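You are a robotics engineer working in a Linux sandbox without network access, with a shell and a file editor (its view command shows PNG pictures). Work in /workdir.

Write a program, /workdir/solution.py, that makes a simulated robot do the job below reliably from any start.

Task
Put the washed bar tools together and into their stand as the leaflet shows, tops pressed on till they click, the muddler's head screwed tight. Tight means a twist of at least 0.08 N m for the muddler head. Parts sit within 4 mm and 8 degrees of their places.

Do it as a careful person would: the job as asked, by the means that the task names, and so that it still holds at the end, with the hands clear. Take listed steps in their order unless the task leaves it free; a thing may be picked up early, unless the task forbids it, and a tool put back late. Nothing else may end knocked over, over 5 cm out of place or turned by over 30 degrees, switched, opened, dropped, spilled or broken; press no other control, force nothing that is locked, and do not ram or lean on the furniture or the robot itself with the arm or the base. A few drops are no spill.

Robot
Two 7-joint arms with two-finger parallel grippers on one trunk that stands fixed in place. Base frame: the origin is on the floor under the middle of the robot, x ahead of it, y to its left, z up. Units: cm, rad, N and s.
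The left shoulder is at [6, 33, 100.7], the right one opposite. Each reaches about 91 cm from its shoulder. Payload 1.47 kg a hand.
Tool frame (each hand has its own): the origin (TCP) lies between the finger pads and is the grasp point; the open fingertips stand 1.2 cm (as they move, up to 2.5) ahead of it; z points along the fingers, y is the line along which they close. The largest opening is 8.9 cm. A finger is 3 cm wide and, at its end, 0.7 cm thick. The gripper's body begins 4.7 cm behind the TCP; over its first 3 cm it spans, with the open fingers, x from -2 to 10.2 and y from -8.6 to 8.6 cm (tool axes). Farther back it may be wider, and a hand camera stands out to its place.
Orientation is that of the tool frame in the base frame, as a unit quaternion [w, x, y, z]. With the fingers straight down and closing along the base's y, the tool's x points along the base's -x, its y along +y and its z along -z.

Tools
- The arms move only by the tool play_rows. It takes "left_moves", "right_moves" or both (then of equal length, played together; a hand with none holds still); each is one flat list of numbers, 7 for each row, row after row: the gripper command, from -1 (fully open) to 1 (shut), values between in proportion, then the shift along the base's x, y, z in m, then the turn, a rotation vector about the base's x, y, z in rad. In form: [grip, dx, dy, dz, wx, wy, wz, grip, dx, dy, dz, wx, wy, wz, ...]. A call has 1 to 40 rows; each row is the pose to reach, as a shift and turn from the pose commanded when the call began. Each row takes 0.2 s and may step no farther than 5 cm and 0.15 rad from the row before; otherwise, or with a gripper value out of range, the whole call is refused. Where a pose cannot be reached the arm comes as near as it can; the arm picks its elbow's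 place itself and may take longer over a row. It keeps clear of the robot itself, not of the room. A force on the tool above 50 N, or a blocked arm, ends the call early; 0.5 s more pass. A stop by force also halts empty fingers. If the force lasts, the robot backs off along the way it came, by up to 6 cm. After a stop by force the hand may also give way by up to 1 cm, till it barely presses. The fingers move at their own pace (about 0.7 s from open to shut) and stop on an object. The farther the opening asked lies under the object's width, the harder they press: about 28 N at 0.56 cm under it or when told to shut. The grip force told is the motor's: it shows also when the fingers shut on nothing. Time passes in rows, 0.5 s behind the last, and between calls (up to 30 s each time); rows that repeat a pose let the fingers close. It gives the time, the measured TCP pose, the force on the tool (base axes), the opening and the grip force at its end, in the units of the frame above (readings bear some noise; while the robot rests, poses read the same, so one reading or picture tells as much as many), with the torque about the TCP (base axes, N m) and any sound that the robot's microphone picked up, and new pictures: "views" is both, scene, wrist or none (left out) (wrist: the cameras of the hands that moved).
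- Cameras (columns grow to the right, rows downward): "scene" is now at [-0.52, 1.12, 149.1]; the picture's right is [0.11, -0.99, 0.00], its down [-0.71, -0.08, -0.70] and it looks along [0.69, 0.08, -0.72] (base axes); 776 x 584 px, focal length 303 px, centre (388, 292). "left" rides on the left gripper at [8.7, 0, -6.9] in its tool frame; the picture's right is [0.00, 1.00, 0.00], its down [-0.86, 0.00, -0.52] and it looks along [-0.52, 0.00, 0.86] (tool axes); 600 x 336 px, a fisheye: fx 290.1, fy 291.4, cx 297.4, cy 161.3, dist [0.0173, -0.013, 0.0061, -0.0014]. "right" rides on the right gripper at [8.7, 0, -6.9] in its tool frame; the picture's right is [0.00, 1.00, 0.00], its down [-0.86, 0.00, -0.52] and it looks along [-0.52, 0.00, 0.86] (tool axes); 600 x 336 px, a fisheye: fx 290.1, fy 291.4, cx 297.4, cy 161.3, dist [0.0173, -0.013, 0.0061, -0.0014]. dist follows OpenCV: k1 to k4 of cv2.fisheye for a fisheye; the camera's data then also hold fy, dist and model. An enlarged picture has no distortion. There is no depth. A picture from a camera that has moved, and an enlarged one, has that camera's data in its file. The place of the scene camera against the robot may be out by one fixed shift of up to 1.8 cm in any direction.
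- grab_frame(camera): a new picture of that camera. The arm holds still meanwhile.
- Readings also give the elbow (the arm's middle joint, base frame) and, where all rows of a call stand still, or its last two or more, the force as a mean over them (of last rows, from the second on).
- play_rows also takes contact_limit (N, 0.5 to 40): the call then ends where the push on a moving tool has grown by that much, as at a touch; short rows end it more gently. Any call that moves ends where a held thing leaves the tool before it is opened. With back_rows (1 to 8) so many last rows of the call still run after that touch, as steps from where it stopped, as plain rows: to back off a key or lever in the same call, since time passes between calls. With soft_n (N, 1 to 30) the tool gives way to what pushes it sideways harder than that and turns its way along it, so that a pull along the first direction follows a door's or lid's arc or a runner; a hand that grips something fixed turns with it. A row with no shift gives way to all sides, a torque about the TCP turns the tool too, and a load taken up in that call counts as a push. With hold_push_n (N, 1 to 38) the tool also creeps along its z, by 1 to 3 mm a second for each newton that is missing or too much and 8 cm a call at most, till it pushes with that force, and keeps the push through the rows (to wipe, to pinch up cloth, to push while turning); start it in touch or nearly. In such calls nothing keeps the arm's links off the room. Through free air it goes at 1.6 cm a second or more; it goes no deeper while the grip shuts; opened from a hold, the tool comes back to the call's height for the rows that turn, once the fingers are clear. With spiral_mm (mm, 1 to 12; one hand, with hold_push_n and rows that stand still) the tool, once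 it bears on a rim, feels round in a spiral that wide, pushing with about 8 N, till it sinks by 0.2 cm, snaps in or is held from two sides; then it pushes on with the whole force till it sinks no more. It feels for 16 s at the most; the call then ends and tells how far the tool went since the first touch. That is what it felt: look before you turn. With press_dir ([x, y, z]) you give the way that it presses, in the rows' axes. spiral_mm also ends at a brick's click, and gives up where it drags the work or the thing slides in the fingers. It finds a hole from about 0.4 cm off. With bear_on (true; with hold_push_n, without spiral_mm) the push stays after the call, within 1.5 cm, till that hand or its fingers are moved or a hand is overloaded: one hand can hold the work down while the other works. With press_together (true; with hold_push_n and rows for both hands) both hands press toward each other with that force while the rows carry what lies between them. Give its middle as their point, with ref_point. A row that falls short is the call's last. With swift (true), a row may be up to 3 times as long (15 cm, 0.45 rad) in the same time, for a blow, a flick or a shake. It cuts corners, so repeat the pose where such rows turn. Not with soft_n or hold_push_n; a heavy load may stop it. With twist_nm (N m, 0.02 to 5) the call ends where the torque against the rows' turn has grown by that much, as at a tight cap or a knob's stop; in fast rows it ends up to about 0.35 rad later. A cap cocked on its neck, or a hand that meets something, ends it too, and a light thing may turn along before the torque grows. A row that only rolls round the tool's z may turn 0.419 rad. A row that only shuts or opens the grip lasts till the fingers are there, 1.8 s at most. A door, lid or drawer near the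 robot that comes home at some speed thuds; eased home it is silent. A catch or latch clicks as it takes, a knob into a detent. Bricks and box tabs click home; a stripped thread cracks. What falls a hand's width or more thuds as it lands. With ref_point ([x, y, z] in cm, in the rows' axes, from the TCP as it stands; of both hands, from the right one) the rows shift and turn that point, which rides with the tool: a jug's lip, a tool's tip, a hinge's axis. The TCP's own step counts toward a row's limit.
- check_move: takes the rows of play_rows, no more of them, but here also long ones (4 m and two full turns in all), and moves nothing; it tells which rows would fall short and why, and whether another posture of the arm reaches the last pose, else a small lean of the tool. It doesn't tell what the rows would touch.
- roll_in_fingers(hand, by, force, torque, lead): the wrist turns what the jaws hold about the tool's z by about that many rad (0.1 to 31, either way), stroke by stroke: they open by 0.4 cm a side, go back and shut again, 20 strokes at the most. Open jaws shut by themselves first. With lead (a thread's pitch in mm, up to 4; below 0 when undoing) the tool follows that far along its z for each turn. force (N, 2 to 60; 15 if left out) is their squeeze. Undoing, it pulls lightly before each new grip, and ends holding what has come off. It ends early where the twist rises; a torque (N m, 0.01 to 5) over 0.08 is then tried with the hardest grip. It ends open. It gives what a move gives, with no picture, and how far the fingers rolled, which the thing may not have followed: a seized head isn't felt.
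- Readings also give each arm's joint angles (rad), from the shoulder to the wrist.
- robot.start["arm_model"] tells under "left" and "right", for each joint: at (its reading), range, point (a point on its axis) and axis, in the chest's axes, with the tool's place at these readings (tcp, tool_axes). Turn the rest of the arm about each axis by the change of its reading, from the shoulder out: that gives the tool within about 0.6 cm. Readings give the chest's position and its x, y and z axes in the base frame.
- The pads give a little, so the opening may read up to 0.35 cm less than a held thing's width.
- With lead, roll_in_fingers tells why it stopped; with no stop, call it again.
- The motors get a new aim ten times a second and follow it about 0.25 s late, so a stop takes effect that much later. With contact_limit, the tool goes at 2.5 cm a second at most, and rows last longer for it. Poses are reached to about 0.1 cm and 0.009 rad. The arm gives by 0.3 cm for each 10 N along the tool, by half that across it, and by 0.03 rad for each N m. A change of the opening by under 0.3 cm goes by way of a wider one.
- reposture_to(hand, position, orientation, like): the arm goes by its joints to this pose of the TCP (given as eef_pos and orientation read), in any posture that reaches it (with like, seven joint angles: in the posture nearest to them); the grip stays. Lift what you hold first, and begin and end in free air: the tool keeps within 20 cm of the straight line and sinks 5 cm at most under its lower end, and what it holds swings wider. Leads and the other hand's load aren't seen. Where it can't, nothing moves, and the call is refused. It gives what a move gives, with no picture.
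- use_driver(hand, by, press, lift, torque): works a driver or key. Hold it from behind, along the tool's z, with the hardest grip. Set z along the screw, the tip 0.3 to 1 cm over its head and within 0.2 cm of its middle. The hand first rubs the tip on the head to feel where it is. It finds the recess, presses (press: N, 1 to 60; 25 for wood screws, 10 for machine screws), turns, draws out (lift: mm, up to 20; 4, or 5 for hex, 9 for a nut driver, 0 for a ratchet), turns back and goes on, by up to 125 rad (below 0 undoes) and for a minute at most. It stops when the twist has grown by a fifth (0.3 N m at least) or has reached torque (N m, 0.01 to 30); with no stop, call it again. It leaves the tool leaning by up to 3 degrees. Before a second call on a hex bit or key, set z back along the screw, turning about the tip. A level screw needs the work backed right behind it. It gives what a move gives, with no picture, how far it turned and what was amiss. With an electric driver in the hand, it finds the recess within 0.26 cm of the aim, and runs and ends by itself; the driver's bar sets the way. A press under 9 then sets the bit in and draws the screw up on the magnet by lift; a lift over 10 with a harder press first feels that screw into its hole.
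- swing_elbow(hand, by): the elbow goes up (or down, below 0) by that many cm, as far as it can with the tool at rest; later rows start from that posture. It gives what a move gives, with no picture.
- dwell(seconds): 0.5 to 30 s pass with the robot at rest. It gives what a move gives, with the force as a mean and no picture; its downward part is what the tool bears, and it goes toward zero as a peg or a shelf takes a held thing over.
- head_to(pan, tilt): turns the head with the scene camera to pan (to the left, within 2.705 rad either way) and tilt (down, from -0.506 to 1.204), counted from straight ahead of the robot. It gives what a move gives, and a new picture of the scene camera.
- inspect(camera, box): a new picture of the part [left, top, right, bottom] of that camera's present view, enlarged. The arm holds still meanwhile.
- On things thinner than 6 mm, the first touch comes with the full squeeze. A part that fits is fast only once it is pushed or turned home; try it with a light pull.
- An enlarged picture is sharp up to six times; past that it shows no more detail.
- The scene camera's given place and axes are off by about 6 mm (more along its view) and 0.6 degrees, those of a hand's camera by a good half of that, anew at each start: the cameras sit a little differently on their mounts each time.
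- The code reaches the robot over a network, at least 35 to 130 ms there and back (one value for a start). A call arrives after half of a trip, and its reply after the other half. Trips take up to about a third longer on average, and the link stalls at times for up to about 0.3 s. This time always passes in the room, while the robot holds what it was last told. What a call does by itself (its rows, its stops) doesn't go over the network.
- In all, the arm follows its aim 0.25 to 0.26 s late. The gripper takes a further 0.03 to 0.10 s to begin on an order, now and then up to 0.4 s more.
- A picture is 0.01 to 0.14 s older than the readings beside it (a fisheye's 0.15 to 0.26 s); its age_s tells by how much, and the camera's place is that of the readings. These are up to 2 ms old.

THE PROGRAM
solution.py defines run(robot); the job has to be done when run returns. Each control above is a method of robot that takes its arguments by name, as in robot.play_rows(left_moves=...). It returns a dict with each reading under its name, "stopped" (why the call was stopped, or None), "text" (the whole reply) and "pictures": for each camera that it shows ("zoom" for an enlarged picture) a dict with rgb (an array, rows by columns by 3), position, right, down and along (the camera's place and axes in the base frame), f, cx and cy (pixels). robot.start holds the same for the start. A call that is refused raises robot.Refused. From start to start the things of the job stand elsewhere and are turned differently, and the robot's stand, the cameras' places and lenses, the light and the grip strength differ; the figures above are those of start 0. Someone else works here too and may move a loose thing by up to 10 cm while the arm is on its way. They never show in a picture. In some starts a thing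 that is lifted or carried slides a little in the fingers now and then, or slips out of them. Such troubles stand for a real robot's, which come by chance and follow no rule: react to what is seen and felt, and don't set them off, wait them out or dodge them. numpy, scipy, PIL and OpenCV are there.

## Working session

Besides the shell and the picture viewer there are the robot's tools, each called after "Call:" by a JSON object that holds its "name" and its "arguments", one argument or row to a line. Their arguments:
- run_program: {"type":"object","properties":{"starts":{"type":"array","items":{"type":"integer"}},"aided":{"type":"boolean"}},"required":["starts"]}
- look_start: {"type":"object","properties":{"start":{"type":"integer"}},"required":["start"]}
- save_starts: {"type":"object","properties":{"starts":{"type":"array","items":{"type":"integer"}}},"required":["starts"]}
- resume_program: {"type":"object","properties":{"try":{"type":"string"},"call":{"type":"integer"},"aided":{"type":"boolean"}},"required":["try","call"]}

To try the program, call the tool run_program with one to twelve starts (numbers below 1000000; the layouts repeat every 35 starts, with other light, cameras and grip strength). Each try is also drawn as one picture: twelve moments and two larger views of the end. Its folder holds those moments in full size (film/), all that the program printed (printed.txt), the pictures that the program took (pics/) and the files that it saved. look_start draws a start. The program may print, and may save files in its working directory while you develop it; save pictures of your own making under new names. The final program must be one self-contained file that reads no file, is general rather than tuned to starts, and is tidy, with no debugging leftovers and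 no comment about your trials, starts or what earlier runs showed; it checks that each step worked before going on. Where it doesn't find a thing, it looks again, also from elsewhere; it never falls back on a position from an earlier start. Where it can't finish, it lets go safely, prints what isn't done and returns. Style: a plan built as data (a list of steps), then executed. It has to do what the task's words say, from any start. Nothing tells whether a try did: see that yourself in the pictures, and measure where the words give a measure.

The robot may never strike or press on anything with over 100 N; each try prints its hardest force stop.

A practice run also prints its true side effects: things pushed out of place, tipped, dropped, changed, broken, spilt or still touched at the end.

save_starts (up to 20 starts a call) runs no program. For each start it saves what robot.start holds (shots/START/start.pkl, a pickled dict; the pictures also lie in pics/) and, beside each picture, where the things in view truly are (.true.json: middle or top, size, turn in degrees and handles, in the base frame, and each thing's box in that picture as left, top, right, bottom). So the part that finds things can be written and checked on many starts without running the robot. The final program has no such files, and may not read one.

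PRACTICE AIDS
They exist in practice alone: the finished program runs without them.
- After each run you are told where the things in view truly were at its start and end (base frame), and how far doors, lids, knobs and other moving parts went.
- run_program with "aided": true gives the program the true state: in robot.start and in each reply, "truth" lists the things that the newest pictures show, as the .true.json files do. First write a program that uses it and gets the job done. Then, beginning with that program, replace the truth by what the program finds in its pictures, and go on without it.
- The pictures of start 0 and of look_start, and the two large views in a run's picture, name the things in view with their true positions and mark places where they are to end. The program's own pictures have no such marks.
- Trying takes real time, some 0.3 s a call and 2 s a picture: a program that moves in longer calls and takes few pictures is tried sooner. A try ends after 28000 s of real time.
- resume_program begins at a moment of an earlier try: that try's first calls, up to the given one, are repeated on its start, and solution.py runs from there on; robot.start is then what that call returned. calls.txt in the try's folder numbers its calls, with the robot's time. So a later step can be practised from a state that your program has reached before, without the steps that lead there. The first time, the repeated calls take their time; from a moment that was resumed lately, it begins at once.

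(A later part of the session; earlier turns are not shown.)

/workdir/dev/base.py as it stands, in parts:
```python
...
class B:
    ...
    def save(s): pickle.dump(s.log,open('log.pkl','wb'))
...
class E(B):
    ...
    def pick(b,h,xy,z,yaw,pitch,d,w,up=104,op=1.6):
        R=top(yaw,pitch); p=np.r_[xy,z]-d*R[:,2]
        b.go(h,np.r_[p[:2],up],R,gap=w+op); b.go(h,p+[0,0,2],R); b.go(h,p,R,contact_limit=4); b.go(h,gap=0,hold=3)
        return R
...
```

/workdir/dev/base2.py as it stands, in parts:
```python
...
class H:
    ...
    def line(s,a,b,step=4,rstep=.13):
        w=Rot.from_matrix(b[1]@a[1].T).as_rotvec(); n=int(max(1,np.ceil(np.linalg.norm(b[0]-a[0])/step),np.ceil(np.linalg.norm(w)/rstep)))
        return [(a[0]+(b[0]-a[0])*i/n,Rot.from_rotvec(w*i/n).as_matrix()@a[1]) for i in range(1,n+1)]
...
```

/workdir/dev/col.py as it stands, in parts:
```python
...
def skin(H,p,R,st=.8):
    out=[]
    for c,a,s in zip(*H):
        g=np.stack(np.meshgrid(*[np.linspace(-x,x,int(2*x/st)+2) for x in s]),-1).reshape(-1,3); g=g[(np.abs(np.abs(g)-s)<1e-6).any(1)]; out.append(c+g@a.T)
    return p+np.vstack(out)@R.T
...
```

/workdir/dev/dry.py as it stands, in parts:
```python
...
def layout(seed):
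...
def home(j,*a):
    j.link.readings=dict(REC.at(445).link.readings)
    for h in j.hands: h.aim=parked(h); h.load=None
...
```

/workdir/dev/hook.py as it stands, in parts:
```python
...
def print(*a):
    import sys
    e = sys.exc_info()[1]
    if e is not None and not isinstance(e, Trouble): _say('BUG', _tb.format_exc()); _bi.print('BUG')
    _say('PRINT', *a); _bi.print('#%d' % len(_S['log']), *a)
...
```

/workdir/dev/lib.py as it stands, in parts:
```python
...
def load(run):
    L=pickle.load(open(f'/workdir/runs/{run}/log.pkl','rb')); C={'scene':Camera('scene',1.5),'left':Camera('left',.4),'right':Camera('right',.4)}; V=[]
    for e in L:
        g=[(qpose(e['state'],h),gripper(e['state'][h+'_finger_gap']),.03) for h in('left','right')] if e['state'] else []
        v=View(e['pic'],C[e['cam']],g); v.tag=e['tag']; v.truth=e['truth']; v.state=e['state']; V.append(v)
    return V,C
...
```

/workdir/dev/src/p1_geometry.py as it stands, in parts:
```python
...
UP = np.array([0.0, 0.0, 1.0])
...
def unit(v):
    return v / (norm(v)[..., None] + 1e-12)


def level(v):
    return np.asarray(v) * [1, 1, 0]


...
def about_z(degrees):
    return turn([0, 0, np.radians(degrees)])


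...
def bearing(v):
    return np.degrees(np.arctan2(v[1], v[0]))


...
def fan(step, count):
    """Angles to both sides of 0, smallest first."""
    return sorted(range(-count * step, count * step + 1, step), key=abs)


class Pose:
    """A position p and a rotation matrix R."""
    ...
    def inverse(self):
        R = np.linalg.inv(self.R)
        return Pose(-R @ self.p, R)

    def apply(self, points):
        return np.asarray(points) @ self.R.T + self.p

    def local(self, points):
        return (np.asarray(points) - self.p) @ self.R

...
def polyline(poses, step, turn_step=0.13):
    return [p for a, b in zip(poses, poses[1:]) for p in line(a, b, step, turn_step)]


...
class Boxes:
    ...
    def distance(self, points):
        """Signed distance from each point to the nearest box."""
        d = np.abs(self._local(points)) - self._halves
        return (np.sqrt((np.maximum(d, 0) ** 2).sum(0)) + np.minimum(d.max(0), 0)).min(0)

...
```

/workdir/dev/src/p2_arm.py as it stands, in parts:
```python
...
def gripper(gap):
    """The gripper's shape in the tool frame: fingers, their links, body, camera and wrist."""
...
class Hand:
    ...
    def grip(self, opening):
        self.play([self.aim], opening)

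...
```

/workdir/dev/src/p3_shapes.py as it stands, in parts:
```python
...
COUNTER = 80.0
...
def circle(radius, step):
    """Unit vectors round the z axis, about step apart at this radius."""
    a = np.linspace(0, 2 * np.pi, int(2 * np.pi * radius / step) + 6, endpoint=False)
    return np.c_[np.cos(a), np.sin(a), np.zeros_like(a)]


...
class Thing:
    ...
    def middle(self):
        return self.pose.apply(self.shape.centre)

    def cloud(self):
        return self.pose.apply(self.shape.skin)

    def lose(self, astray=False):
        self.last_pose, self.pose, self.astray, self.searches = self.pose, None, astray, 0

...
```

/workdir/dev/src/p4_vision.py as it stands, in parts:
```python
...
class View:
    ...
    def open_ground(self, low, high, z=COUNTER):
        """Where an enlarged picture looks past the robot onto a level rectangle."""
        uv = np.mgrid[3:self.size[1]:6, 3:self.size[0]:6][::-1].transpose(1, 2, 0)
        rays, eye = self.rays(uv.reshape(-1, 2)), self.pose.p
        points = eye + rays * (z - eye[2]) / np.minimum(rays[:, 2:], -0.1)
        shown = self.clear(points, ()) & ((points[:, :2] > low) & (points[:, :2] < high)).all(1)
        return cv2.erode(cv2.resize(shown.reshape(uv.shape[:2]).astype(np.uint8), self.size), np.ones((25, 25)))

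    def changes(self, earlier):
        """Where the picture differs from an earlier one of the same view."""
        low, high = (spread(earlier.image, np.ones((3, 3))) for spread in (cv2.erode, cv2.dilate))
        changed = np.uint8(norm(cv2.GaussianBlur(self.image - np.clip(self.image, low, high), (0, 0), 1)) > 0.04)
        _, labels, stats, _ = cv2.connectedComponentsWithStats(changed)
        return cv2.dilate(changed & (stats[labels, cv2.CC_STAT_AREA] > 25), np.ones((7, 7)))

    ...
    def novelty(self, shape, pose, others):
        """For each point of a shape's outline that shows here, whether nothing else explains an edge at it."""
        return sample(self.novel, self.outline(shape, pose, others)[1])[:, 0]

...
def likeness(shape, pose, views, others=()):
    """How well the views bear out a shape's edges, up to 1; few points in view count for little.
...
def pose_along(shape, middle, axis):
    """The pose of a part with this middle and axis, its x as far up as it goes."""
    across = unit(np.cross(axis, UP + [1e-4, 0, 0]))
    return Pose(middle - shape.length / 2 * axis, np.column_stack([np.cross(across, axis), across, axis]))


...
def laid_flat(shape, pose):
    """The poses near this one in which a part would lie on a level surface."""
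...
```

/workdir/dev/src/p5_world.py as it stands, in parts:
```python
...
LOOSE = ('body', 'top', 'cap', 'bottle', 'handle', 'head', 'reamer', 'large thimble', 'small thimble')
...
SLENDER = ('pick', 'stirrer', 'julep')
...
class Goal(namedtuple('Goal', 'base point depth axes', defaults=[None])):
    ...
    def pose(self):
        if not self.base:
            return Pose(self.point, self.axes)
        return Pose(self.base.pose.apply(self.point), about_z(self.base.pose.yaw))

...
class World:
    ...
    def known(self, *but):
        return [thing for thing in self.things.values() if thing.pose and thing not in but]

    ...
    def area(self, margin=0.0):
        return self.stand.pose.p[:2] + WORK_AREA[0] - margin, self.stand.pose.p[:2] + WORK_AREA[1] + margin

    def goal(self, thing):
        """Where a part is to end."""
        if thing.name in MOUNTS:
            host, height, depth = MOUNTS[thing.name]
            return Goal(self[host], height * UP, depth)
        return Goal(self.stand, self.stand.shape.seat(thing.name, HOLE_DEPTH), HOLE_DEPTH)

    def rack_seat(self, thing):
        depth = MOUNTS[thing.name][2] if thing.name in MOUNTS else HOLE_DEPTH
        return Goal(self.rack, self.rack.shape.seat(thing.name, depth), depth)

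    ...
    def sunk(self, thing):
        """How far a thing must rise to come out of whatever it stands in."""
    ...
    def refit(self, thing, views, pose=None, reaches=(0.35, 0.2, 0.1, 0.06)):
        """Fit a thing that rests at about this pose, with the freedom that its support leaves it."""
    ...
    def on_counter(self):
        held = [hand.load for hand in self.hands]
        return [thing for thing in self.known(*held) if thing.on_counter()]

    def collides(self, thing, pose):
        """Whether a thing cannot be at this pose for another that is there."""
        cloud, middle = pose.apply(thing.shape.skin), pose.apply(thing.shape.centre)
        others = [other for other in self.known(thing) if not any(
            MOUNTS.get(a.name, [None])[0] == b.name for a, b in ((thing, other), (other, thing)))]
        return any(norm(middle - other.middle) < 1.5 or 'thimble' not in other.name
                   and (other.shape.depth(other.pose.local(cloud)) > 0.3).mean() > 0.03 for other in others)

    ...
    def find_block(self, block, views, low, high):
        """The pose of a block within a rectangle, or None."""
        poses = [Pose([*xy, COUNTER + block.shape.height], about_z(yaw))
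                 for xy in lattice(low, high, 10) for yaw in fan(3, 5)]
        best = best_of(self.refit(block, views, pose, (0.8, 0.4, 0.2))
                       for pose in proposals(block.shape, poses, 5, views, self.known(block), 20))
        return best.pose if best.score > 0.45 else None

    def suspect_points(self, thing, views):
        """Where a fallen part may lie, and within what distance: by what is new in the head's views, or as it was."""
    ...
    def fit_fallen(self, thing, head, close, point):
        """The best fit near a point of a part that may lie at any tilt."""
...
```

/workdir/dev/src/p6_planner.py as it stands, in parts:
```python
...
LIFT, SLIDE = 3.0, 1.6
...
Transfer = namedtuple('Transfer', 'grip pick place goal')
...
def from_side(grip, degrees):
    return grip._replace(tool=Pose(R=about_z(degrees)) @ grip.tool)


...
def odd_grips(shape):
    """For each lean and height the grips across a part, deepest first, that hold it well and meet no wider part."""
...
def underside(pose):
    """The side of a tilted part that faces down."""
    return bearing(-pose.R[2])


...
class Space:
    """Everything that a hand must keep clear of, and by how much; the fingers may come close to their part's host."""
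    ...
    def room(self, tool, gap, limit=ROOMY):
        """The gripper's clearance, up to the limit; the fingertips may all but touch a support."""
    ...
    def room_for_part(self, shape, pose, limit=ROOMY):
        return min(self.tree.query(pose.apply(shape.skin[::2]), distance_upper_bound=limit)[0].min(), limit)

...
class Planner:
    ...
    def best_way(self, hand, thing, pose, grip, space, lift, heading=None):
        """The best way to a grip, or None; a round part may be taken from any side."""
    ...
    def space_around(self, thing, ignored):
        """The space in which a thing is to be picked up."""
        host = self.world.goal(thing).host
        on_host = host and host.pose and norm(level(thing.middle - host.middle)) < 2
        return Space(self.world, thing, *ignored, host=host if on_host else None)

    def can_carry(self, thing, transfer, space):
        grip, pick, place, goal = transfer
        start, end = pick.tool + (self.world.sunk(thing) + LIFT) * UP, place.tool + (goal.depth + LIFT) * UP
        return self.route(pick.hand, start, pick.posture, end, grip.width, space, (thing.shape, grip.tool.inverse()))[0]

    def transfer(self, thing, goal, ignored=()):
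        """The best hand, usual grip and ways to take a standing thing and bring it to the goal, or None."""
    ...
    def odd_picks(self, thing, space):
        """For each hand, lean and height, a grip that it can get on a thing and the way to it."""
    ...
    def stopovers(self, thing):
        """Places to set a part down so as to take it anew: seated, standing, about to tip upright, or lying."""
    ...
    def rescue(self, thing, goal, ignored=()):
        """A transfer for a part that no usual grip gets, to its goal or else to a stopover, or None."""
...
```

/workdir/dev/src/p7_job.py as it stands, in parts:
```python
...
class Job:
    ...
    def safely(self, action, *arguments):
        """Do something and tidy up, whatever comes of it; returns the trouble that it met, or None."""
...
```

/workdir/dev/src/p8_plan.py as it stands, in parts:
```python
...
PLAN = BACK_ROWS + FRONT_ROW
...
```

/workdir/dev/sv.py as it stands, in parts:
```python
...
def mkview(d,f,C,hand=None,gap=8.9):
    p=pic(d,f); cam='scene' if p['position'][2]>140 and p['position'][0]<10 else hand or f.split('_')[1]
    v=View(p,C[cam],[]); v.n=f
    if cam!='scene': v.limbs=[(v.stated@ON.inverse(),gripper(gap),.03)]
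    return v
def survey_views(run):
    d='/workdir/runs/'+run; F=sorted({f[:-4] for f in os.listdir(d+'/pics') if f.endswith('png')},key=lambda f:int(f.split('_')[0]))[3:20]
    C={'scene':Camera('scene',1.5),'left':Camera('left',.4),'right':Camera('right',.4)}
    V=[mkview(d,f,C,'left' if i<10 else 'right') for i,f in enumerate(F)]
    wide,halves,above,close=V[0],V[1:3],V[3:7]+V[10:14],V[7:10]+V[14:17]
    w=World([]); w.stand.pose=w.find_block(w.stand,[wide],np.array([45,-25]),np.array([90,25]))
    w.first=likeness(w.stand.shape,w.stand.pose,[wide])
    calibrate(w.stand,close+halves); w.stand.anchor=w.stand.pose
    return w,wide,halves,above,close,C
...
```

View /tmp/a.png

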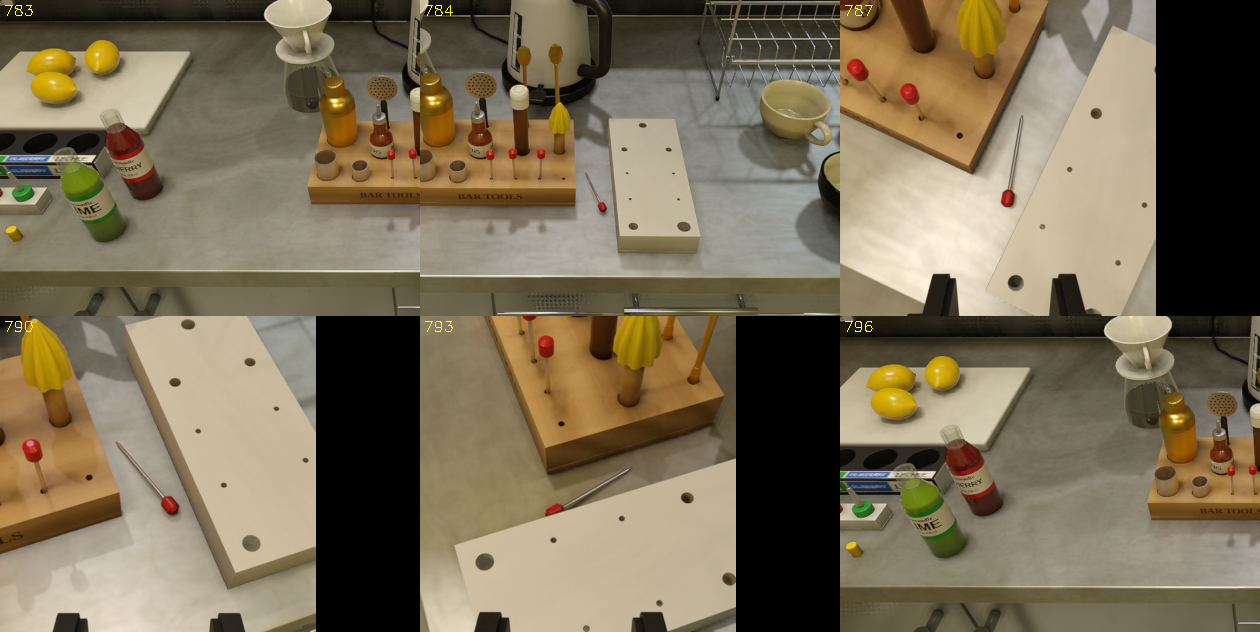

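```bash
cd /workdir/dev; cat a4.py | cut -c1-250; sed -n 310,406p src/p4_vision.py
```

```text
import sys; sys.argv=sys.argv[:1]
from dry import *
def upto(seed,part):
    j,rng=layout(seed); j.rng=rng
    for s in PLAN:
        if s.part==part: return j
        j.safely(s.action,j,j.world[s.part])
def why(j,name):
    t=j.world[name]; goal=j.world.goal(t); P=j.planner
    for ign in ((),[x for x in j.world.known(t) if x.name in LOOSE and x.on_counter()]):
        here,there=P.space_around(t,ign),Space(j.world,t,*ign,host=goal.host); print('ignored',len(ign))
        for h in j.hands:
            for g in grips(t):
                pl=P.best_way(h,t,goal.pose,g,there,goal.depth+LIFT); pk=P.best_way(h,t,t.pose,g,here,j.world.sunk(t)+LIFT)
                if pl:
                    tool=spun(t.pose,0)@g.tool; near=sorted((round(float(min(clearance(o.cloud(),tool+z*UP,round(g.width+1.2,2),9) for z in (0,3,6))),1),o.name) for o in j.world.known(t))[:3]
                    print('  ',W_(pl),pl.posture.round(2),'<-',pk and W_(pk),pk and bool(P.can_carry(t,Transfer(g,pk,pl,goal),Space(j.world,t,*ign))),near if t.shape.blade else '')
if __name__=='__main__':
    j=upto(58,'julep'); print([(t.name,t.pose.p.round(1)) for t in j.world.known()],j.world.rack.pose.yaw); why(j,'julep')
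    j=upto(4,'pick 3'); why(j,'pick 3')
    j=upto(68,'stirrer 2'); why(j,'stirrer 2')
            pose = block.pose
            if reach > 0.3:
                shifts = square(reach, max(0.1, reach / 45))
                pose = pose + shifts[scan(view, block.shape, pose, shifts, spacing=8).argmax()]
            matches.append(view.match(block.shape, pose, min(reach, 0.25)))
        x = settle(residuals, x, doubt)
        put(x)


# --------------------------------------------------------------------------
# Finding a part that lies at any tilt
# --------------------------------------------------------------------------

def pose_along(shape, middle, axis):
    """The pose of a part with this middle and axis, its x as far up as it goes."""
    across = unit(np.cross(axis, UP + [1e-4, 0, 0]))
    return Pose(middle - shape.length / 2 * axis, np.column_stack([np.cross(across, axis), across, axis]))


def end_for_end(shape, pose):
    return pose @ Pose(shape.length * UP, about_y(180))


def laid_flat(shape, pose):
    """The poses near this one in which a part would lie on a level surface."""
    hull = cv2.convexHull(np.float32([*zip(shape.r, shape.z - shape.length / 2)]))[:, 0]
    tilts = [bearing(b - a) for a, b in zip(hull, np.roll(hull, -1, 0))
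             if b[1] - a[1] > 0.8 and a @ unit(b - a) < 0.6 and b @ unit(b - a) > -0.6]
    return [pose.turned(turn(np.radians(tilt - pose.tilt) * unit(np.cross(UP, pose.axis))), pose.apply(shape.centre))
            for tilt in tilts if abs(tilt - pose.tilt) < 18]


@functools.cache
def sketches(shape, count=40, step=0.02):
    """A part's outline as seen at every ten degrees from its axis: points, and the piece that each stands for."""
    points, pieces = [], []
    for angle in range(5, 180, 10):
        outline, tangents = shape.edges(shape.centre + about_y(angle) @ (50 * UP), step)
        picks = np.linspace(0, len(outline) - 1, count).astype(int)
        points.append(outline[picks] - shape.centre)
        pieces.append(tangents[picks] * step * len(outline) / count)
    return np.array(points), np.array(pieces)


def sketch_support(view, shape, middles, axes, blur):
    """For many poses at once, how much of a part's outline (cm) the novel edges of a view bear out."""
    to_eye = unit(view.pose.p - middles)
    across = unit(np.cross(axes, to_eye))
    frames = np.stack([np.cross(across, axes), across, axes], 1)
    angles = np.degrees(np.arccos(0.9999 * (to_eye * axes).sum(1))).astype(int) // 10
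    points, pieces = (table[angles] @ frames for table in sketches(shape))
    uv = view.project(middles[:, None] + points)
    along = view.project(middles[:, None] + points + pieces) - uv
    grain = view.grain(int(np.clip(blur / view.pixel_size(middles.mean(0)), 1, 6))) * view.novel[..., None]
    votes = -(sample(grain, uv) * doubled(unit(along))).sum(2) * view.inside(uv)
    return ((votes - 0.15) * norm(along)).sum(1) * view.pixel_size(middles)


def sow(view, shape, floors, rng, count):
    """Middles and axes of a part that has one flank on a novel edge of the view and its lowest point on a floor."""
    grain = view.grain(2).reshape(-1, 2)
    chances = view.novel.ravel() * norm(grain).astype(float) ** 2 + 1e-12
    pixels = rng.choice(len(grain), count, p=chances / chances.sum())
    uv, angles = np.c_[np.divmod(pixels, view.size[0])[::-1]], np.arctan2(*grain[pixels].T[::-1]) / 2
    rays = view.rays(uv)
    normals = unit(np.cross(rays, view.rays(uv + np.c_[-np.sin(angles), np.cos(angles)])))
    flat = unit(np.cross(normals, UP))
    slopes = np.where(rng.random(count) < 0.6, rng.choice(6, count) % 4 * np.pi / 2, rng.uniform(0, 2 * np.pi, count))
    axes = np.cos(slopes)[:, None] * flat + np.sin(slopes)[:, None] * np.cross(normals, flat)
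    heights, sides = rng.uniform(0, shape.length, (count, 1)), rng.choice([-1, 1], (count, 1))
    offsets = (heights - shape.length / 2) * axes + sides * shape.radius_at(heights) * normals
    z = rng.choice(floors, count) + shape.sag(axes) + offsets[:, 2]
    return view.pose.p + rays * (z[:, None] - view.pose.p[2]) / rays[:, 2:] - offsets, axes


def tumbled_poses(shape, views, lead, count, base=COUNTER):
    """The most likely poses of a part that rests at or just over a height, grown from the lead view's novel edges."""
    def support(middles, axes, blur):
        afloat = np.maximum(0, np.abs(middles[:, 2] - shape.sag(axes) - base - 2) - 2.1)
        return sum(sketch_support(view, shape, middles, axes, blur) - 5 * afloat for view in views)

    if lead.novel.sum() < 30:
        return []
    rng = np.random.default_rng(0)
    batches = [sow(lead, shape, base + np.array([0, 0, 0.7, 3.9]), rng, 3000) for _ in range(10)]
    best = np.concatenate([support(*batch, 0.3) for batch in batches]).argsort()[-150:]
    middles, axes = (np.vstack(part)[best] for part in zip(*batches))
    for spread in np.geomspace(0.5, 0.08, 10):
        noise = spread * rng.normal(size=(len(middles), 20, 8)) * (np.arange(20) > 1)[:, None]
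        slides = noise[..., 6:7] * axes[:, None] + noise[..., 7:] * unit(middles - lead.pose.p)[:, None]
        tried_middles = middles[:, None] + 0.4 * noise[..., :3] + 2 * slides
        tried_axes = unit(axes[:, None] + noise[..., 3:6] / shape.bound)
        tried_axes[:, 1] *= -1
        scores = support(tried_middles.reshape(-1, 3), tried_axes.reshape(-1, 3), 0.1 + spread / 2).reshape(-1, 20)
        at = np.arange(len(middles)), scores.argmax(1)
        middles, axes = tried_middles[at], tried_axes[at]
    return distinct([pose_along(shape, middles[i], axes[i]) for i in np.argsort(-scores[at])], count)
```

```bash
cd /workdir/dev; cat > fall.py <<'EOF'
import sys; ARG=sys.argv[1:]
from a4 import *
def state(j): return {n:(t.pose.p,t.pose.R) for n,t in j.world.things.items() if t.pose}
def restore(st):
    j=Job(REC); home(j); j.rng=np.random.default_rng(0)
    for n,p in st.items(): j.world[n].pose=Pose(*p)
    return j
def land(j,t,xy,rng):
    w=j.world; sh=t.shape
    for _ in range(300):
        a=rng.uniform(0,360); d=about_z(a)[:,0]; mid=np.array([*xy,0])+d*sh.length/2*rng.uniform(.2,1.1)+level(rng.normal(0,1.8,3))
        p=pose_along(sh,mid,d); p=(laid_flat(sh,p) or [p])[0]
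        if sh.blade: p=pose_along(sh,mid,d)
        for k in range(8):
            m=p.apply(sh.centre); fl=max([COUNTER]+[b.pose.p[2] for b in (w.stand,w.rack) if b.shape.solid.distance(b.pose.local([[*m[:2],82]]))[0]<-.3])
            p=p+(fl-p.apply(sh.skin)[:,2].min())*UP; c=p.apply(sh.skin)
            ds=[(b.shape.solid.distance(b.pose.local(c)).min(),b) for b in (w.stand,w.rack)]; dd,b=min(ds,key=lambda x:x[0])
            if dd>-.02: break
            p=max((p+.4*u for u in circle(1,1)),key=lambda q:np.minimum(0,b.shape.solid.distance(b.pose.local(q.apply(sh.skin)*[1,1,0]+82*UP))).sum())
        if dd>-.02 and Space(w,t).room_for_part(sh,p)>.3 and not w.collides(t,p): return p
if __name__=='__main__':
    out=[]
    for seed in range(int(ARG[0]),int(ARG[1])):
        j,rng=layout(seed); j.rng=rng; w=j.world
        for s in PLAN:
            t=w[s.part]
            if s.action is not screw and (t.kind in SLENDER or rng.random()<.4):
                tr=j.planner.transfer(t,w.goal(t))
                if tr:
                    path=j.planner.can_carry(t,tr,Space(w,t)); pts=polyline([tr.pick.tool,*path,tr.place.tool+5*UP],1)
                    old=t.pose; p=land(j,t,(pts[rng.integers(3,len(pts))]@tr.grip.tool.inverse()).p[:2],rng)
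                    if p: t.pose=p; out.append((seed,t.name,state(j))); t.pose=old
            j.safely(s.action,j,t)
    pickle.dump(out,open('falls%s.pkl'%ARG[0],'wb'))
EOF
cat > fall2.py <<'EOF'
from fall import *
F=[x for f in sorted(glob.glob('falls*.pkl')) for x in pickle.load(open(f,'rb'))]
if __name__=='__main__':
    only=pickle.load(open('stuck.pkl','rb')) if len(ARG)>1 else range(len(F))
    for i in list(only)[int(ARG[0])::2]:
        seed,name,st=F[i]; j=restore(st); t=j.world[name]; t0=time.time(); goal=j.world.goal(t)
        ign=[x for x in j.world.known(t) if x.name in LOOSE and x.on_counter()]
        r=j.planner.rescue(t,goal,ign)
        print(i,name.replace(' ','_'),'NONE' if not r else 'goal' if r.goal is goal else 'stop','%.0f'%(time.time()-t0),(t.middle-j.world.stand.pose.p).round(1),round(bearing(t.pose.axis)),flush=True)
EOF
export OMP_NUM_THREADS=1; (python3 fall.py 0 10 & python3 fall.py 10 20; wait); (timeout 420 python3 fall2.py 0 > /tmp/f0.txt & timeout 420 python3 fall2.py 1 > /tmp/f1.txt; wait); cat /tmp/f0.txt /tmp/f1.txt | awk '{print $2,$3}' | sort | uniq -c
```

```text
      4 body goal
      2 body stop
      8 bottle goal
      2 bottle stop
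      2 cap NONE
      8 cap goal
      4 handle goal
      1 handle stop
      3 head NONE
      4 head goal
     11 julep NONE
      3 julep stop
      1 large_thimble NONE
      2 large_thimble goal
      3 large_thimble stop
      5 pick_1 NONE
     12 pick_1 goal
      3 pick_1 stop
      6 pick_2 NONE
     10 pick_2 goal
      4 pick_2 stop
      5 pick_3 NONE
     12 pick_3 goal
      3 pick_3 stop
      2 pick_4 NONE
     14 pick_4 goal
      4 pick_4 stop
      1 pourer NONE
      8 pourer goal
      3 reamer goal
      2 reamer stop
      1 small_thimble NONE
      6 small_thimble goal
      2 small_thimble stop
      9 stirrer_1 NONE
      4 stirrer_1 goal
      7 stirrer_1 stop
     14 stirrer_2 NONE
      3 stirrer_2 goal
      3 stirrer_2 stop
      3 top NONE
      5 top goal
      1 top stop
```

```bash
cd /workdir/dev; cat > fall3.py <<'EOF'
from fall2 import *
def plot(j,t,label,tools=(),n=250,half=20):
    im=np.full((n,n,3),235,np.uint8); c=t.middle; P=lambda p:np.c_[n/2-(p[:,1]-c[1])*n/2/half,n/2-(p[:,0]-c[0])*n/2/half].round().astype(np.int32)
    e=P(np.array([[j.world.stand.pose.p[0]-24,-99,0],[j.world.stand.pose.p[0]-24,99,0]])); cv2.line(im,tuple(map(int,e[0])),tuple(map(int,e[1])),(0,0,0))
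    for o in j.world.known(t): cv2.fillConvexPoly(im,cv2.convexHull(P(o.cloud())),(215,170,120) if o.name=='stand' else (200,200,190) if o.name=='rack' else (90,160,90) if o.name in LOOSE and o.on_counter() else (90,90,90))
    for u in P(t.cloud()): cv2.circle(im,tuple(map(int,u)),1,(255,0,0) if t.on_counter() else (255,0,255),-1)
    for tool,gap in tools:
        for u in P(tool.apply(gripper(gap).skin[gripper(gap).skin[:,2]>-8])): cv2.circle(im,tuple(map(int,u)),0,(0,0,255),-1)
    cv2.putText(im,label,(2,12),0,.42,(0,0,0)); im[0]=im[:,0]=0; return im
def sheet(ims,k=6):
    while len(ims)%k: ims.append(0*ims[0])
    save(np.vstack([np.hstack(ims[i:i+k]) for i in range(0,len(ims),k)]))
if __name__=='__main__':
    S=sorted(int(l.split()[0]) for f in ('/tmp/f0.txt','/tmp/f1.txt') for l in open(f) if 'NONE' in l); pickle.dump(S,open('stuck.pkl','wb')); print(len(F),len(S))
    ims=[]
    for i in S:
        seed,name,st=F[i]; j=restore(st); t=j.world[name]
        ims.append(plot(j,t,'%d %s x%d'%(i,name,t.middle[0]),n=170,half=17))
    sheet(ims,8)
EOF
python3 fall3.py; cat /tmp/f0.txt /tmp/f1.txt | wc -l;  grep -h "left the fingers" ../runs/0{13,15,19,20,21,22}_*/printed.txt | sed 's/^#[0-9]* //' | sort | uniq -c; ls -d ../runs/0{13,15,19,20,21,22}_* | wc -l
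```

```text
210 63
210
      2 body: the body left the fingers
      3 the bottle left the fingers
      1 the cap left the fingers
      1 the pick 4 left the fingers
      1 the reamer left the fingers
      2 the small thimble left the fingers
      1 the top left the fingers
      2 top: the top left the fingers
58
```

View /tmp/a.png

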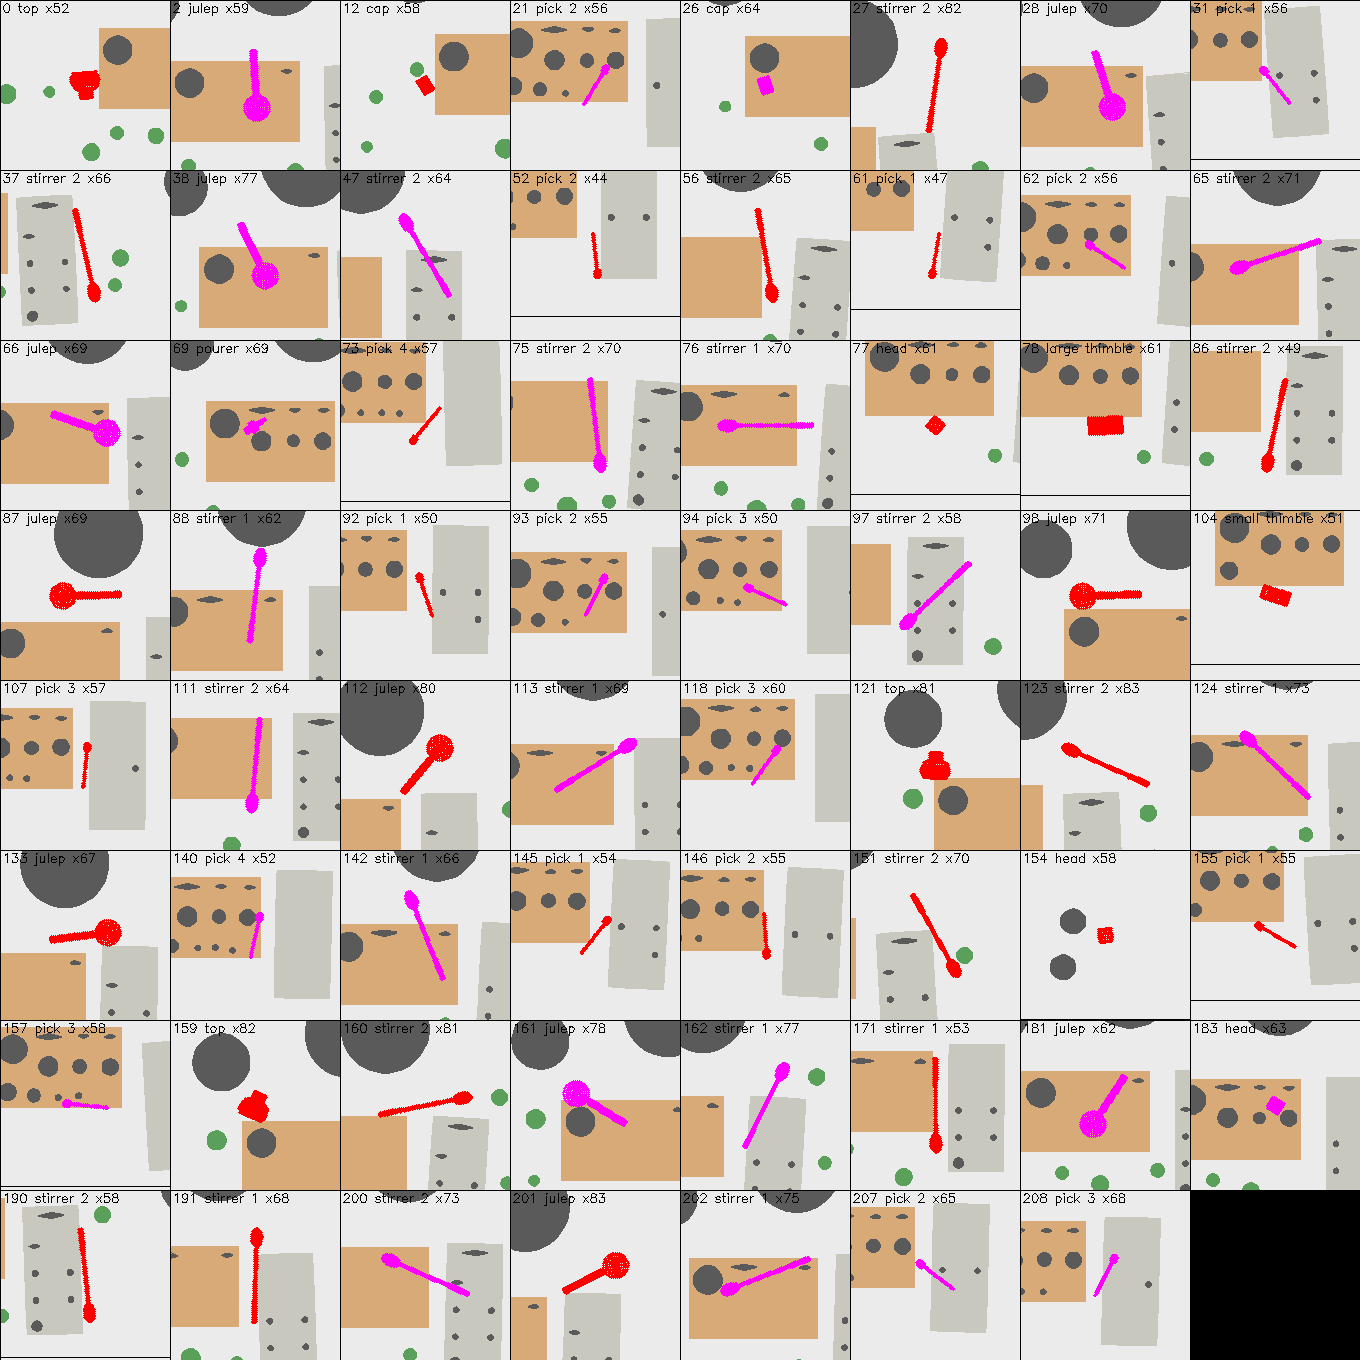

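```bash
cd /workdir/dev; cat > fall4.py <<'EOF'
from fall3 import *
for i in map(int,ARG):
    seed,name,st=F[i]; j=restore(st); w=j.world; t=w[name]; P=j.planner; goal=w.goal(t)
    ign=[x for x in w.known(t) if x.name in LOOSE and x.on_counter()]
    sp=P.space_around(t,ign); picks=list(P.odd_picks(t,sp)); out=[]
    best=max((sp.room(t.pose@from_side(g,s).tool,round(g.width+1.2,2)),g.width) for f in odd_grips(t.shape) for g in f[-2:] for s in underside(t.pose)+np.array(fan(15,2)))
    for end in itertools.chain([goal],P.stopovers(t)) if picks else ():
        there=Space(w,t,*ign,host=end.host)
        trs=[Transfer(g,pk,P.best_way(pk.hand,t,end.pose,g,there,end.depth+LIFT),end) for g,pk in picks]; trs=[x for x in trs if x.place]
        out.append('%d/%d'%(len(trs),sum(bool(P.can_carry(t,x,Space(w,t,*ign))) for x in trs[:2])))
    print(i,name,'sunk %.1f'%w.sunk(t),'room %.2f w%.2f'%best,'picks',len(picks),sorted({(round(180-g.tool.tilt)) for g,_ in picks}),out,flush=True)
EOF
export OMP_NUM_THREADS=1; S=($(python3 -c "import pickle;print(*pickle.load(open('stuck.pkl','rb')))")); (timeout 500 python3 fall4.py ${S[@]:0:32} > /tmp/g0.txt & timeout 500 python3 fall4.py ${S[@]:32} > /tmp/g1.txt; wait); cat /tmp/g0.txt /tmp/g1.txt
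```

```text
0 top sunk 0.0 room 1.60 w5.69 picks 2 [90, 105] ['2/0', '0/0', '0/0', '0/0', '2/0', '2/0', '2/0', '1/0', '2/0', '2/0', '1/0', '2/0', '2/0', '1/0', '2/0', '2/0', '1/0', '2/0', '2/0', '2/0', '2/0', '2/0']
2 julep sunk 0.0 room 0.36 w1.14 picks 0 [] []
12 cap sunk 0.0 room -0.38 w3.14 picks 0 [] []
21 pick 2 sunk 0.0 room 0.04 w0.34 picks 0 [] []
26 cap sunk 0.0 room 0.13 w3.14 picks 0 [] []
27 stirrer 2 sunk 0.0 room 1.42 w0.54 picks 0 [] []
28 julep sunk 0.0 room 0.17 w1.14 picks 0 [] []
31 pick 1 sunk 0.0 room 0.05 w0.34 picks 0 [] []
37 stirrer 2 sunk 0.0 room -0.23 w0.54 picks 0 [] []
38 julep sunk 0.0 room 1.15 w1.14 picks 0 [] []
47 stirrer 2 sunk 10.8 room -0.05 w0.54 picks 0 [] []
52 pick 2 sunk 0.0 room -0.48 w0.34 picks 0 [] []
56 stirrer 2 sunk 0.0 room -0.51 w0.80 picks 0 [] []
61 pick 1 sunk 0.0 room -0.31 w0.34 picks 0 [] []
62 pick 2 sunk 0.0 room -0.15 w0.34 picks 0 [] []
65 stirrer 2 sunk 0.0 room 1.42 w0.54 picks 0 [] []
66 julep sunk 0.0 room 0.26 w1.14 picks 0 [] []
69 pourer sunk 0.0 room -0.60 w2.04 picks 0 [] []
73 pick 4 sunk 0.0 room 0.41 w1.18 picks 0 [] []
75 stirrer 2 sunk 0.0 room 1.42 w0.54 picks 4 [90] ['0/0', '0/0', '0/0', '0/0', '0/0', '0/0', '0/0', '0/0', '0/0', '0/0', '0/0']
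76 stirrer 1 sunk 0.0 room 0.80 w0.54 picks 0 [] []
77 head sunk 0.0 room -0.31 w2.70 picks 0 [] []
78 large thimble sunk 0.0 room -0.87 w3.40 picks 0 [] []
86 stirrer 2 sunk 0.0 room 0.01 w0.54 picks 0 [] []
87 julep sunk 0.0 room -0.40 w1.14 picks 0 [] []
88 stirrer 1 sunk 0.0 room 0.11 w0.80 picks 0 [] []
92 pick 1 sunk 0.0 room -0.49 w0.34 picks 0 [] []
93 pick 2 sunk 0.0 room -0.26 w0.34 picks 0 [] []
94 pick 3 sunk 0.0 room -0.11 w0.34 picks 0 [] []
97 stirrer 2 sunk 0.0 room 0.07 w0.80 picks 0 [] []
98 julep sunk 0.0 room 0.47 w1.14 picks 0 [] []
104 small thimble sunk 0.0 room -0.26 w2.60 picks 0 [] []
107 pick 3 sunk 0.0 room -0.73 w0.34 picks 0 [] []
111 stirrer 2 sunk 0.0 room 1.42 w0.54 picks 6 [90] ['0/0', '0/0', '0/0', '0/0', '0/0', '0/0', '0/0', '0/0', '0/0', '0/0', '0/0']
112 julep sunk 0.0 room 0.07 w1.14 picks 0 [] []
113 stirrer 1 sunk 0.0 room 0.26 w0.54 picks 0 [] []
118 pick 3 sunk 0.0 room -0.06 w0.34 picks 0 [] []
121 top sunk 0.0 room 0.34 w5.69 picks 0 [] []
123 stirrer 2 sunk 0.0 room 1.41 w0.54 picks 0 [] []
124 stirrer 1 sunk 0.0 room 0.11 w0.80 picks 0 [] []
133 julep sunk 0.0 room -0.06 w1.14 picks 0 [] []
140 pick 4 sunk 0.0 room 0.27 w0.34 picks 0 [] []
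142 stirrer 1 sunk 0.0 room -0.02 w0.80 picks 0 [] []
145 pick 1 sunk 0.0 room -0.66 w0.34 picks 0 [] []
146 pick 2 sunk 0.0 room 0.11 w1.18 picks 0 [] []
151 stirrer 2 sunk 0.0 room -0.02 w0.80 picks 0 [] []
154 head sunk 0.0 room 1.29 w2.70 picks 5 [82, 90] ['5/0', '0/0', '0/0', '0/0', '3/0', '4/0', '4/0', '0/0', '3/0', '0/0', '4/0', '4/0', '4/0', '0/0', '5/0', '5/0', '5/0', '5/0', '5/0', '5/0', '5/0', '5/0']
155 pick 1 sunk 0.0 room 0.35 w0.34 picks 0 [] []
157 pick 3 sunk 0.0 room 1.43 w0.34 picks 0 [] []
159 top sunk 0.0 room -0.19 w5.69 picks 0 [] []
160 stirrer 2 sunk 0.0 room 0.98 w0.54 picks 0 [] []
161 julep sunk 0.0 room 0.06 w1.14 picks 0 [] []
162 stirrer 1 sunk 0.0 room 1.60 w0.54 picks 4 [105, 120, 135] ['0/0', '0/0', '0/0', '0/0', '0/0', '0/0', '0/0', '0/0', '0/0', '0/0', '0/0']
171 stirrer 1 sunk 0.0 room -1.13 w0.54 picks 0 [] []
181 julep sunk 0.0 room 1.43 w1.14 picks 1 [82] ['0/0', '0/0', '0/0', '1/0', '0/0', '0/0', '0/0', '0/0', '0/0', '0/0', '0/0']
183 head sunk 0.0 room -0.56 w2.70 picks 0 [] []
190 stirrer 2 sunk 0.0 room -0.49 w0.54 picks 0 [] []
191 stirrer 1 sunk 0.0 room -0.95 w0.54 picks 0 [] []
200 stirrer 2 sunk 0.0 room 1.56 w0.54 picks 4 [65, 75, 82] ['1/0', '0/0', '0/0', '0/0', '0/0', '0/0', '0/0', '0/0', '0/0', '0/0', '0/0']
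201 julep sunk 0.0 room 1.12 w1.14 picks 0 [] []
202 stirrer 1 sunk 0.0 room -0.23 w0.54 picks 0 [] []
207 pick 2 sunk 0.0 room 0.44 w1.18 picks 0 [] []
208 pick 3 sunk 0.0 room 1.43 w1.18 picks 0 [] []
```

```bash
cd /workdir/dev; cat > b5.py <<'EOF'
from sv import *
from rp import sup
run='022_start26'; d='/workdir/runs/'+run
w,wide,halves,above,close,C=survey_views(run)
w.rack.pose=w.rack.anchor=w.refit(w.rack,halves+above,w.find_block(w.rack,halves,*w.area())).pose
for n in ('body','top','cap','bottle','handle','head','reamer','large thimble','small thimble','stirrer 1','stirrer 2','julep','pourer','pick 1','pick 2'): w[n].pose=w.goal(w[n]).pose
for n in ('pick 3','pick 4'): w[n].pose=w.rack_seat(w[n]).pose
t=w['pick 3']; t.lose()
head=[mkview(d,f,C) for f in ('747_zoom','748_zoom')]; area=w.area(6)
for v,f in zip(head,halves): v.novel=v.changes(f)&v.open_ground(*area)&f.open_ground(*area)
pts=w.suspect_points(t,head); print(pts)
ims=[cv2.resize((head[1].rgb*(.4+.6*head[1].novel[...,None])).astype(np.uint8),(400,300))]
tip=w.rack_seat(t).pose.p+3.2*UP; ax=unit(np.array([53.7,-11.5,87.2])-tip); T=pose_along(t.shape,np.array([53.7,-11.5,87.2]),ax); print('true',T.p,T.tilt)
cl=[mkview(d,f+'_zoom',C,'right',3) for f in ('776','779','782')]
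for v in cl: v.novel=v.open_ground(*area,82.5)
import lib; _f=lib.fit
def f2(*a,**k):
    r=_f(*a,**k); print('   ',a[1].p.round(1),'%.0f'%a[1].tilt,'->',r.pose.p.round(1),'%.0f %.2f'%(r.pose.tilt,r.score),w.collides(t,r.pose)); return r
lib.fit=f2
r=w.fit_fallen(t,head,cl,pts[-1][0]); print(r.score,r.pose and (r.pose.p,r.pose.tilt))
print([likeness(t.shape,T,[v],w.known()) for v in [head[1]]+cl],[v.novelty(t.shape,T,w.known()).mean() for v in cl])
ims+=[cv2.resize((v.rgb*(.4+.6*v.novel[...,None])).astype(np.uint8),(400,300)) for v in cl]
save(np.vstack([np.hstack(ims[:2]),np.hstack(ims[2:])]))
EOF
OMP_NUM_THREADS=1 python3 b5.py
```

```text
[(array([38.533, -2.453, 82.5  ]), 3.5), (array([38.301, 39.31 , 82.5  ]), 3.5), (array([ 54.765, -10.515,  82.5  ]), 11)]
true [ 54.996 -10.301  83.061] 23.102511732946375
    [52.7  4.3 83.4] 74 -> [52.9  4.5 83. ] 71 0.45 False
    [52.7  3.7 83.1] 72 -> [52.9  3.8 83. ] 72 0.44 False
    [52.7  1.4 83.2] 74 -> [52.4  1.2 83.6] 77 0.30 False
    [52.6  2.9 83. ] 71 -> [53.   3.2 82.4] 68 0.39 False
    [53.   3.6 80. ] 75 -> [53.3  3.7 79.7] 75 0.11 True
    [ 54.8 -10.5  80.6] 0 -> [ 54.9 -10.6  80.6] 1 -0.05 False
    [55.   2.6 80.8] 0 -> [55.3  2.9 80.8] 3 0.05 False
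    [ 54.8 -10.5  80.6] 0 -> [ 54.9 -10.6  80.6] 1 -0.05 False
    [ 54.4 -17.7  80. ] 0 -> [ 54.5 -17.6  79.9] 1 0.28 True
    [ 52.9 -12.4  80. ] 0 -> [ 53.  -12.1  79.8] 1 0.13 True
    [52.6 13.  86. ] 109 -> [52.6 12.9 86.1] 110 0.38 True
    [52.6 12.3 85.7] 109 -> [52.6 12.3 85.7] 109 0.41 True
    [52.5 13.7 86.2] 109 -> [52.5 13.6 86.5] 112 0.31 True
    [52.6 11.7 85.5] 109 -> [52.6 11.7 85.5] 109 0.45 True
    [52.5 14.3 86.4] 109 -> [52.5 14.3 86.7] 111 0.24 False
    [52.9  4.5 83. ] 71 -> [52.9  4.5 83. ] 71 0.45 False
    [52.9  4.3 84.1] 87 -> [52.7  4.2 84.1] 87 0.52 False
0.5191977235423356 (array([52.747,  4.186, 84.14 ]), np.float64(86.63824462887291))
[np.float64(0.7456087907080748), np.float64(0.4728388158697675), np.float64(0.7385528791642361), np.float64(0.5933055580271438)] [np.float64(0.8313253012048193), np.float64(0.9278350515463918), np.float64(0.8131868131868132)]
```

View /tmp/a.png

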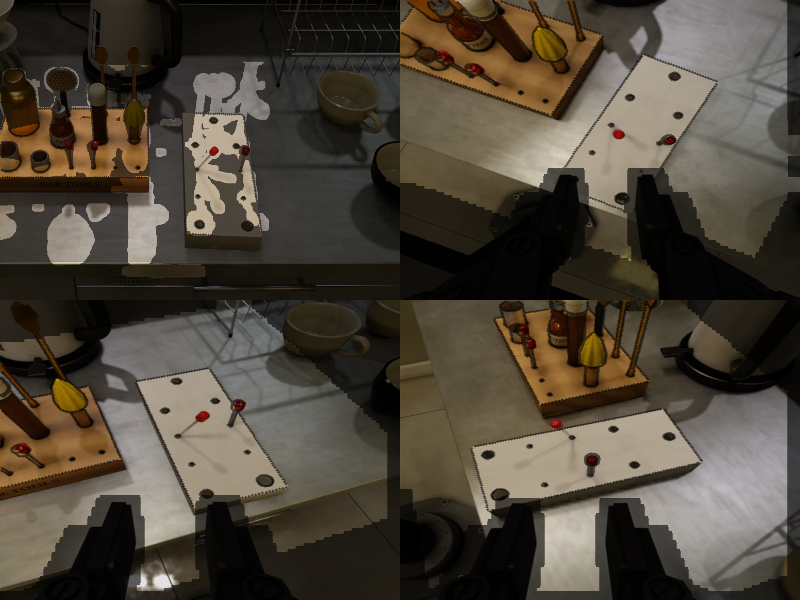

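```bash
cd /workdir/dev; sed -n '674,683p;770,774p' ../runs/022_start26/calls.txt; cat > ../solution.py <<'EOF'
import numpy as np
def run(robot):
    def show(r): print(r['t'],r['stopped'],*[r['right_'+k] for k in ('eef_pos','orientation','wrist_force','torque','finger_gap','joint angles')],[l for l in r['text'].splitlines() if 'heard' in l or 'leant' in l])
    show(robot.start)
    r=robot.play_rows(right_moves=np.ravel([[1,0,0,.062*i/16,0,0,0] for i in range(1,17)]).tolist(),contact_limit=10,views='both'); show(r)
    robot.inspect(camera='scene',box=[330,180,530,380])
    show(robot.dwell(seconds=1))
EOF
```

```text
674 1144.1 s dwell
675 1144.2 s grab_frame
676 1145.0 s play_rows
677 1148.0 s play_rows
678 1149.0 s play_rows
679 1152.0 s play_rows
680 1153.2 s play_rows
681 1154.3 s play_rows
682 1158.4 s play_rows
683 1162.1 s reposture_to
770 1296.2 s play_rows
771 1298.4 s play_rows
772 1299.6 s play_rows
773 1303.4 s play_rows
774 1311.3 s play_rows
```

Call:
{"name": "resume_program", "arguments": {
  "try": "022_start26",
  "call": 678
}}

```text
start 26: the program ran to its end; ended at 1154 s after 3 calls; force stops 0; side effects: bt pick0 is still touched; picture: runs/023_start26/film.png
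truly, at the start (base frame, cm): brass shaker body middle [67.9, 42.2, 84.9], turned 96.0 degrees; bitters bottle middle [56.4, 34.9, 84.8], turned 136.0 degrees; wooden muddler handle middle [62.5, 32.8, 86.9], turned -103.0 degrees; large thimble measure middle [48.4, -1.4, 83.3], turned -126.0 degrees; small thimble measure middle [46.1, 21.1, 82.7], turned 71.0 degrees; brass stirrer middle [60.2, -10.8, 89.9], turned -93.0 degrees; brass stirrer middle [59.9, -17.8, 89.9], turned -93.0 degrees; cocktail pick middle [54.7, -10.6, 85.1], turned -93.0 degrees; cocktail pick middle [49.4, -10.4, 85.1], turned -93.0 degrees; cocktail pick middle [54.4, -17.6, 85.1], turned -93.0 degrees; cocktail pick middle [49.0, -17.4, 85.1], turned -93.0 degrees; julep strainer middle [66.1, -14.6, 87.6], turned -93.0 degrees; lemon reamer middle [78.3, -23.0, 86.3], turned 147.0 degrees; brass strainer top middle [44.1, 9.5, 82.5], turned -62.0 degrees; brass shaker cap middle [46.1, 29.1, 81.0], turned -18.0 degrees; muddler head middle [42.3, -1.0, 81.3], turned -129.0 degrees
truly, at the end (base frame, cm): brass shaker body middle [64.5, 19.0, 85.7], turned 74.0 degrees; bitters bottle middle [61.2, 11.8, 85.6], turned 128.0 degrees; wooden muddler handle middle [61.1, 5.4, 87.7], turned -114.0 degrees; large thimble measure middle [56.0, 20.0, 84.1], turned -101.0 degrees; small thimble measure middle [55.5, 14.8, 83.5], turned 77.0 degrees; brass stirrer middle [67.1, 4.9, 90.1], turned -91.0 degrees; brass stirrer middle [67.1, -0.4, 90.1], turned -91.0 degrees; cocktail pick middle [55.2, -10.3, 88.6], turned -95.0 degrees; cocktail pick middle [55.2, 9.9, 85.3], turned -77.0 degrees; cocktail pick middle [54.4, -17.6, 85.1], turned -93.0 degrees; cocktail pick middle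 [55.1, 6.0, 85.3], turned -113.0 degrees; julep strainer middle [67.1, 11.9, 87.8], turned -90.0 degrees; lemon reamer middle [61.1, -0.4, 87.1], turned -176.0 degrees; brass strainer top middle [64.5, 19.0, 92.3], turned -44.0 degrees; brass shaker cap middle [64.5, 19.0, 94.5], turned -26.0 degrees; muddler head middle [61.1, 5.4, 94.7], turned -142.0 degrees
1149.0 None [53.83, -11.01, 90.14] [-0.077, 0.915, 0.181, 0.351] [0.0, 0.1, -0.1] [-0.03, 0.05, 0.03] 1.18 [0.267, 0.07, 0.248, 2.559, 0.361, -0.232, -0.265] []
1152.2 stopped in row 13 (right hand): the force on the tool changed by as much as was asked; the commanded pose now lies on the row's line, as far along as the tool got [54.16, -10.71, 93.22] [-0.076, 0.912, 0.182, 0.359] [-0.4, 1.6, 2.1] [-0.1, 0.07, -0.06] 1.15 [1.803, 0.101, -1.182, 2.393, 1.306, -0.082, -1.07] []
1154.0 None [54.19, -10.84, 93.13] [-0.075, 0.913, 0.181, 0.358] [0.6, 0.1, -0.4] [-0.04, -0.01, 0.0] 1.15 [1.803, 0.103, -1.185, 2.395, 1.3, -0.079, -1.063] []
```

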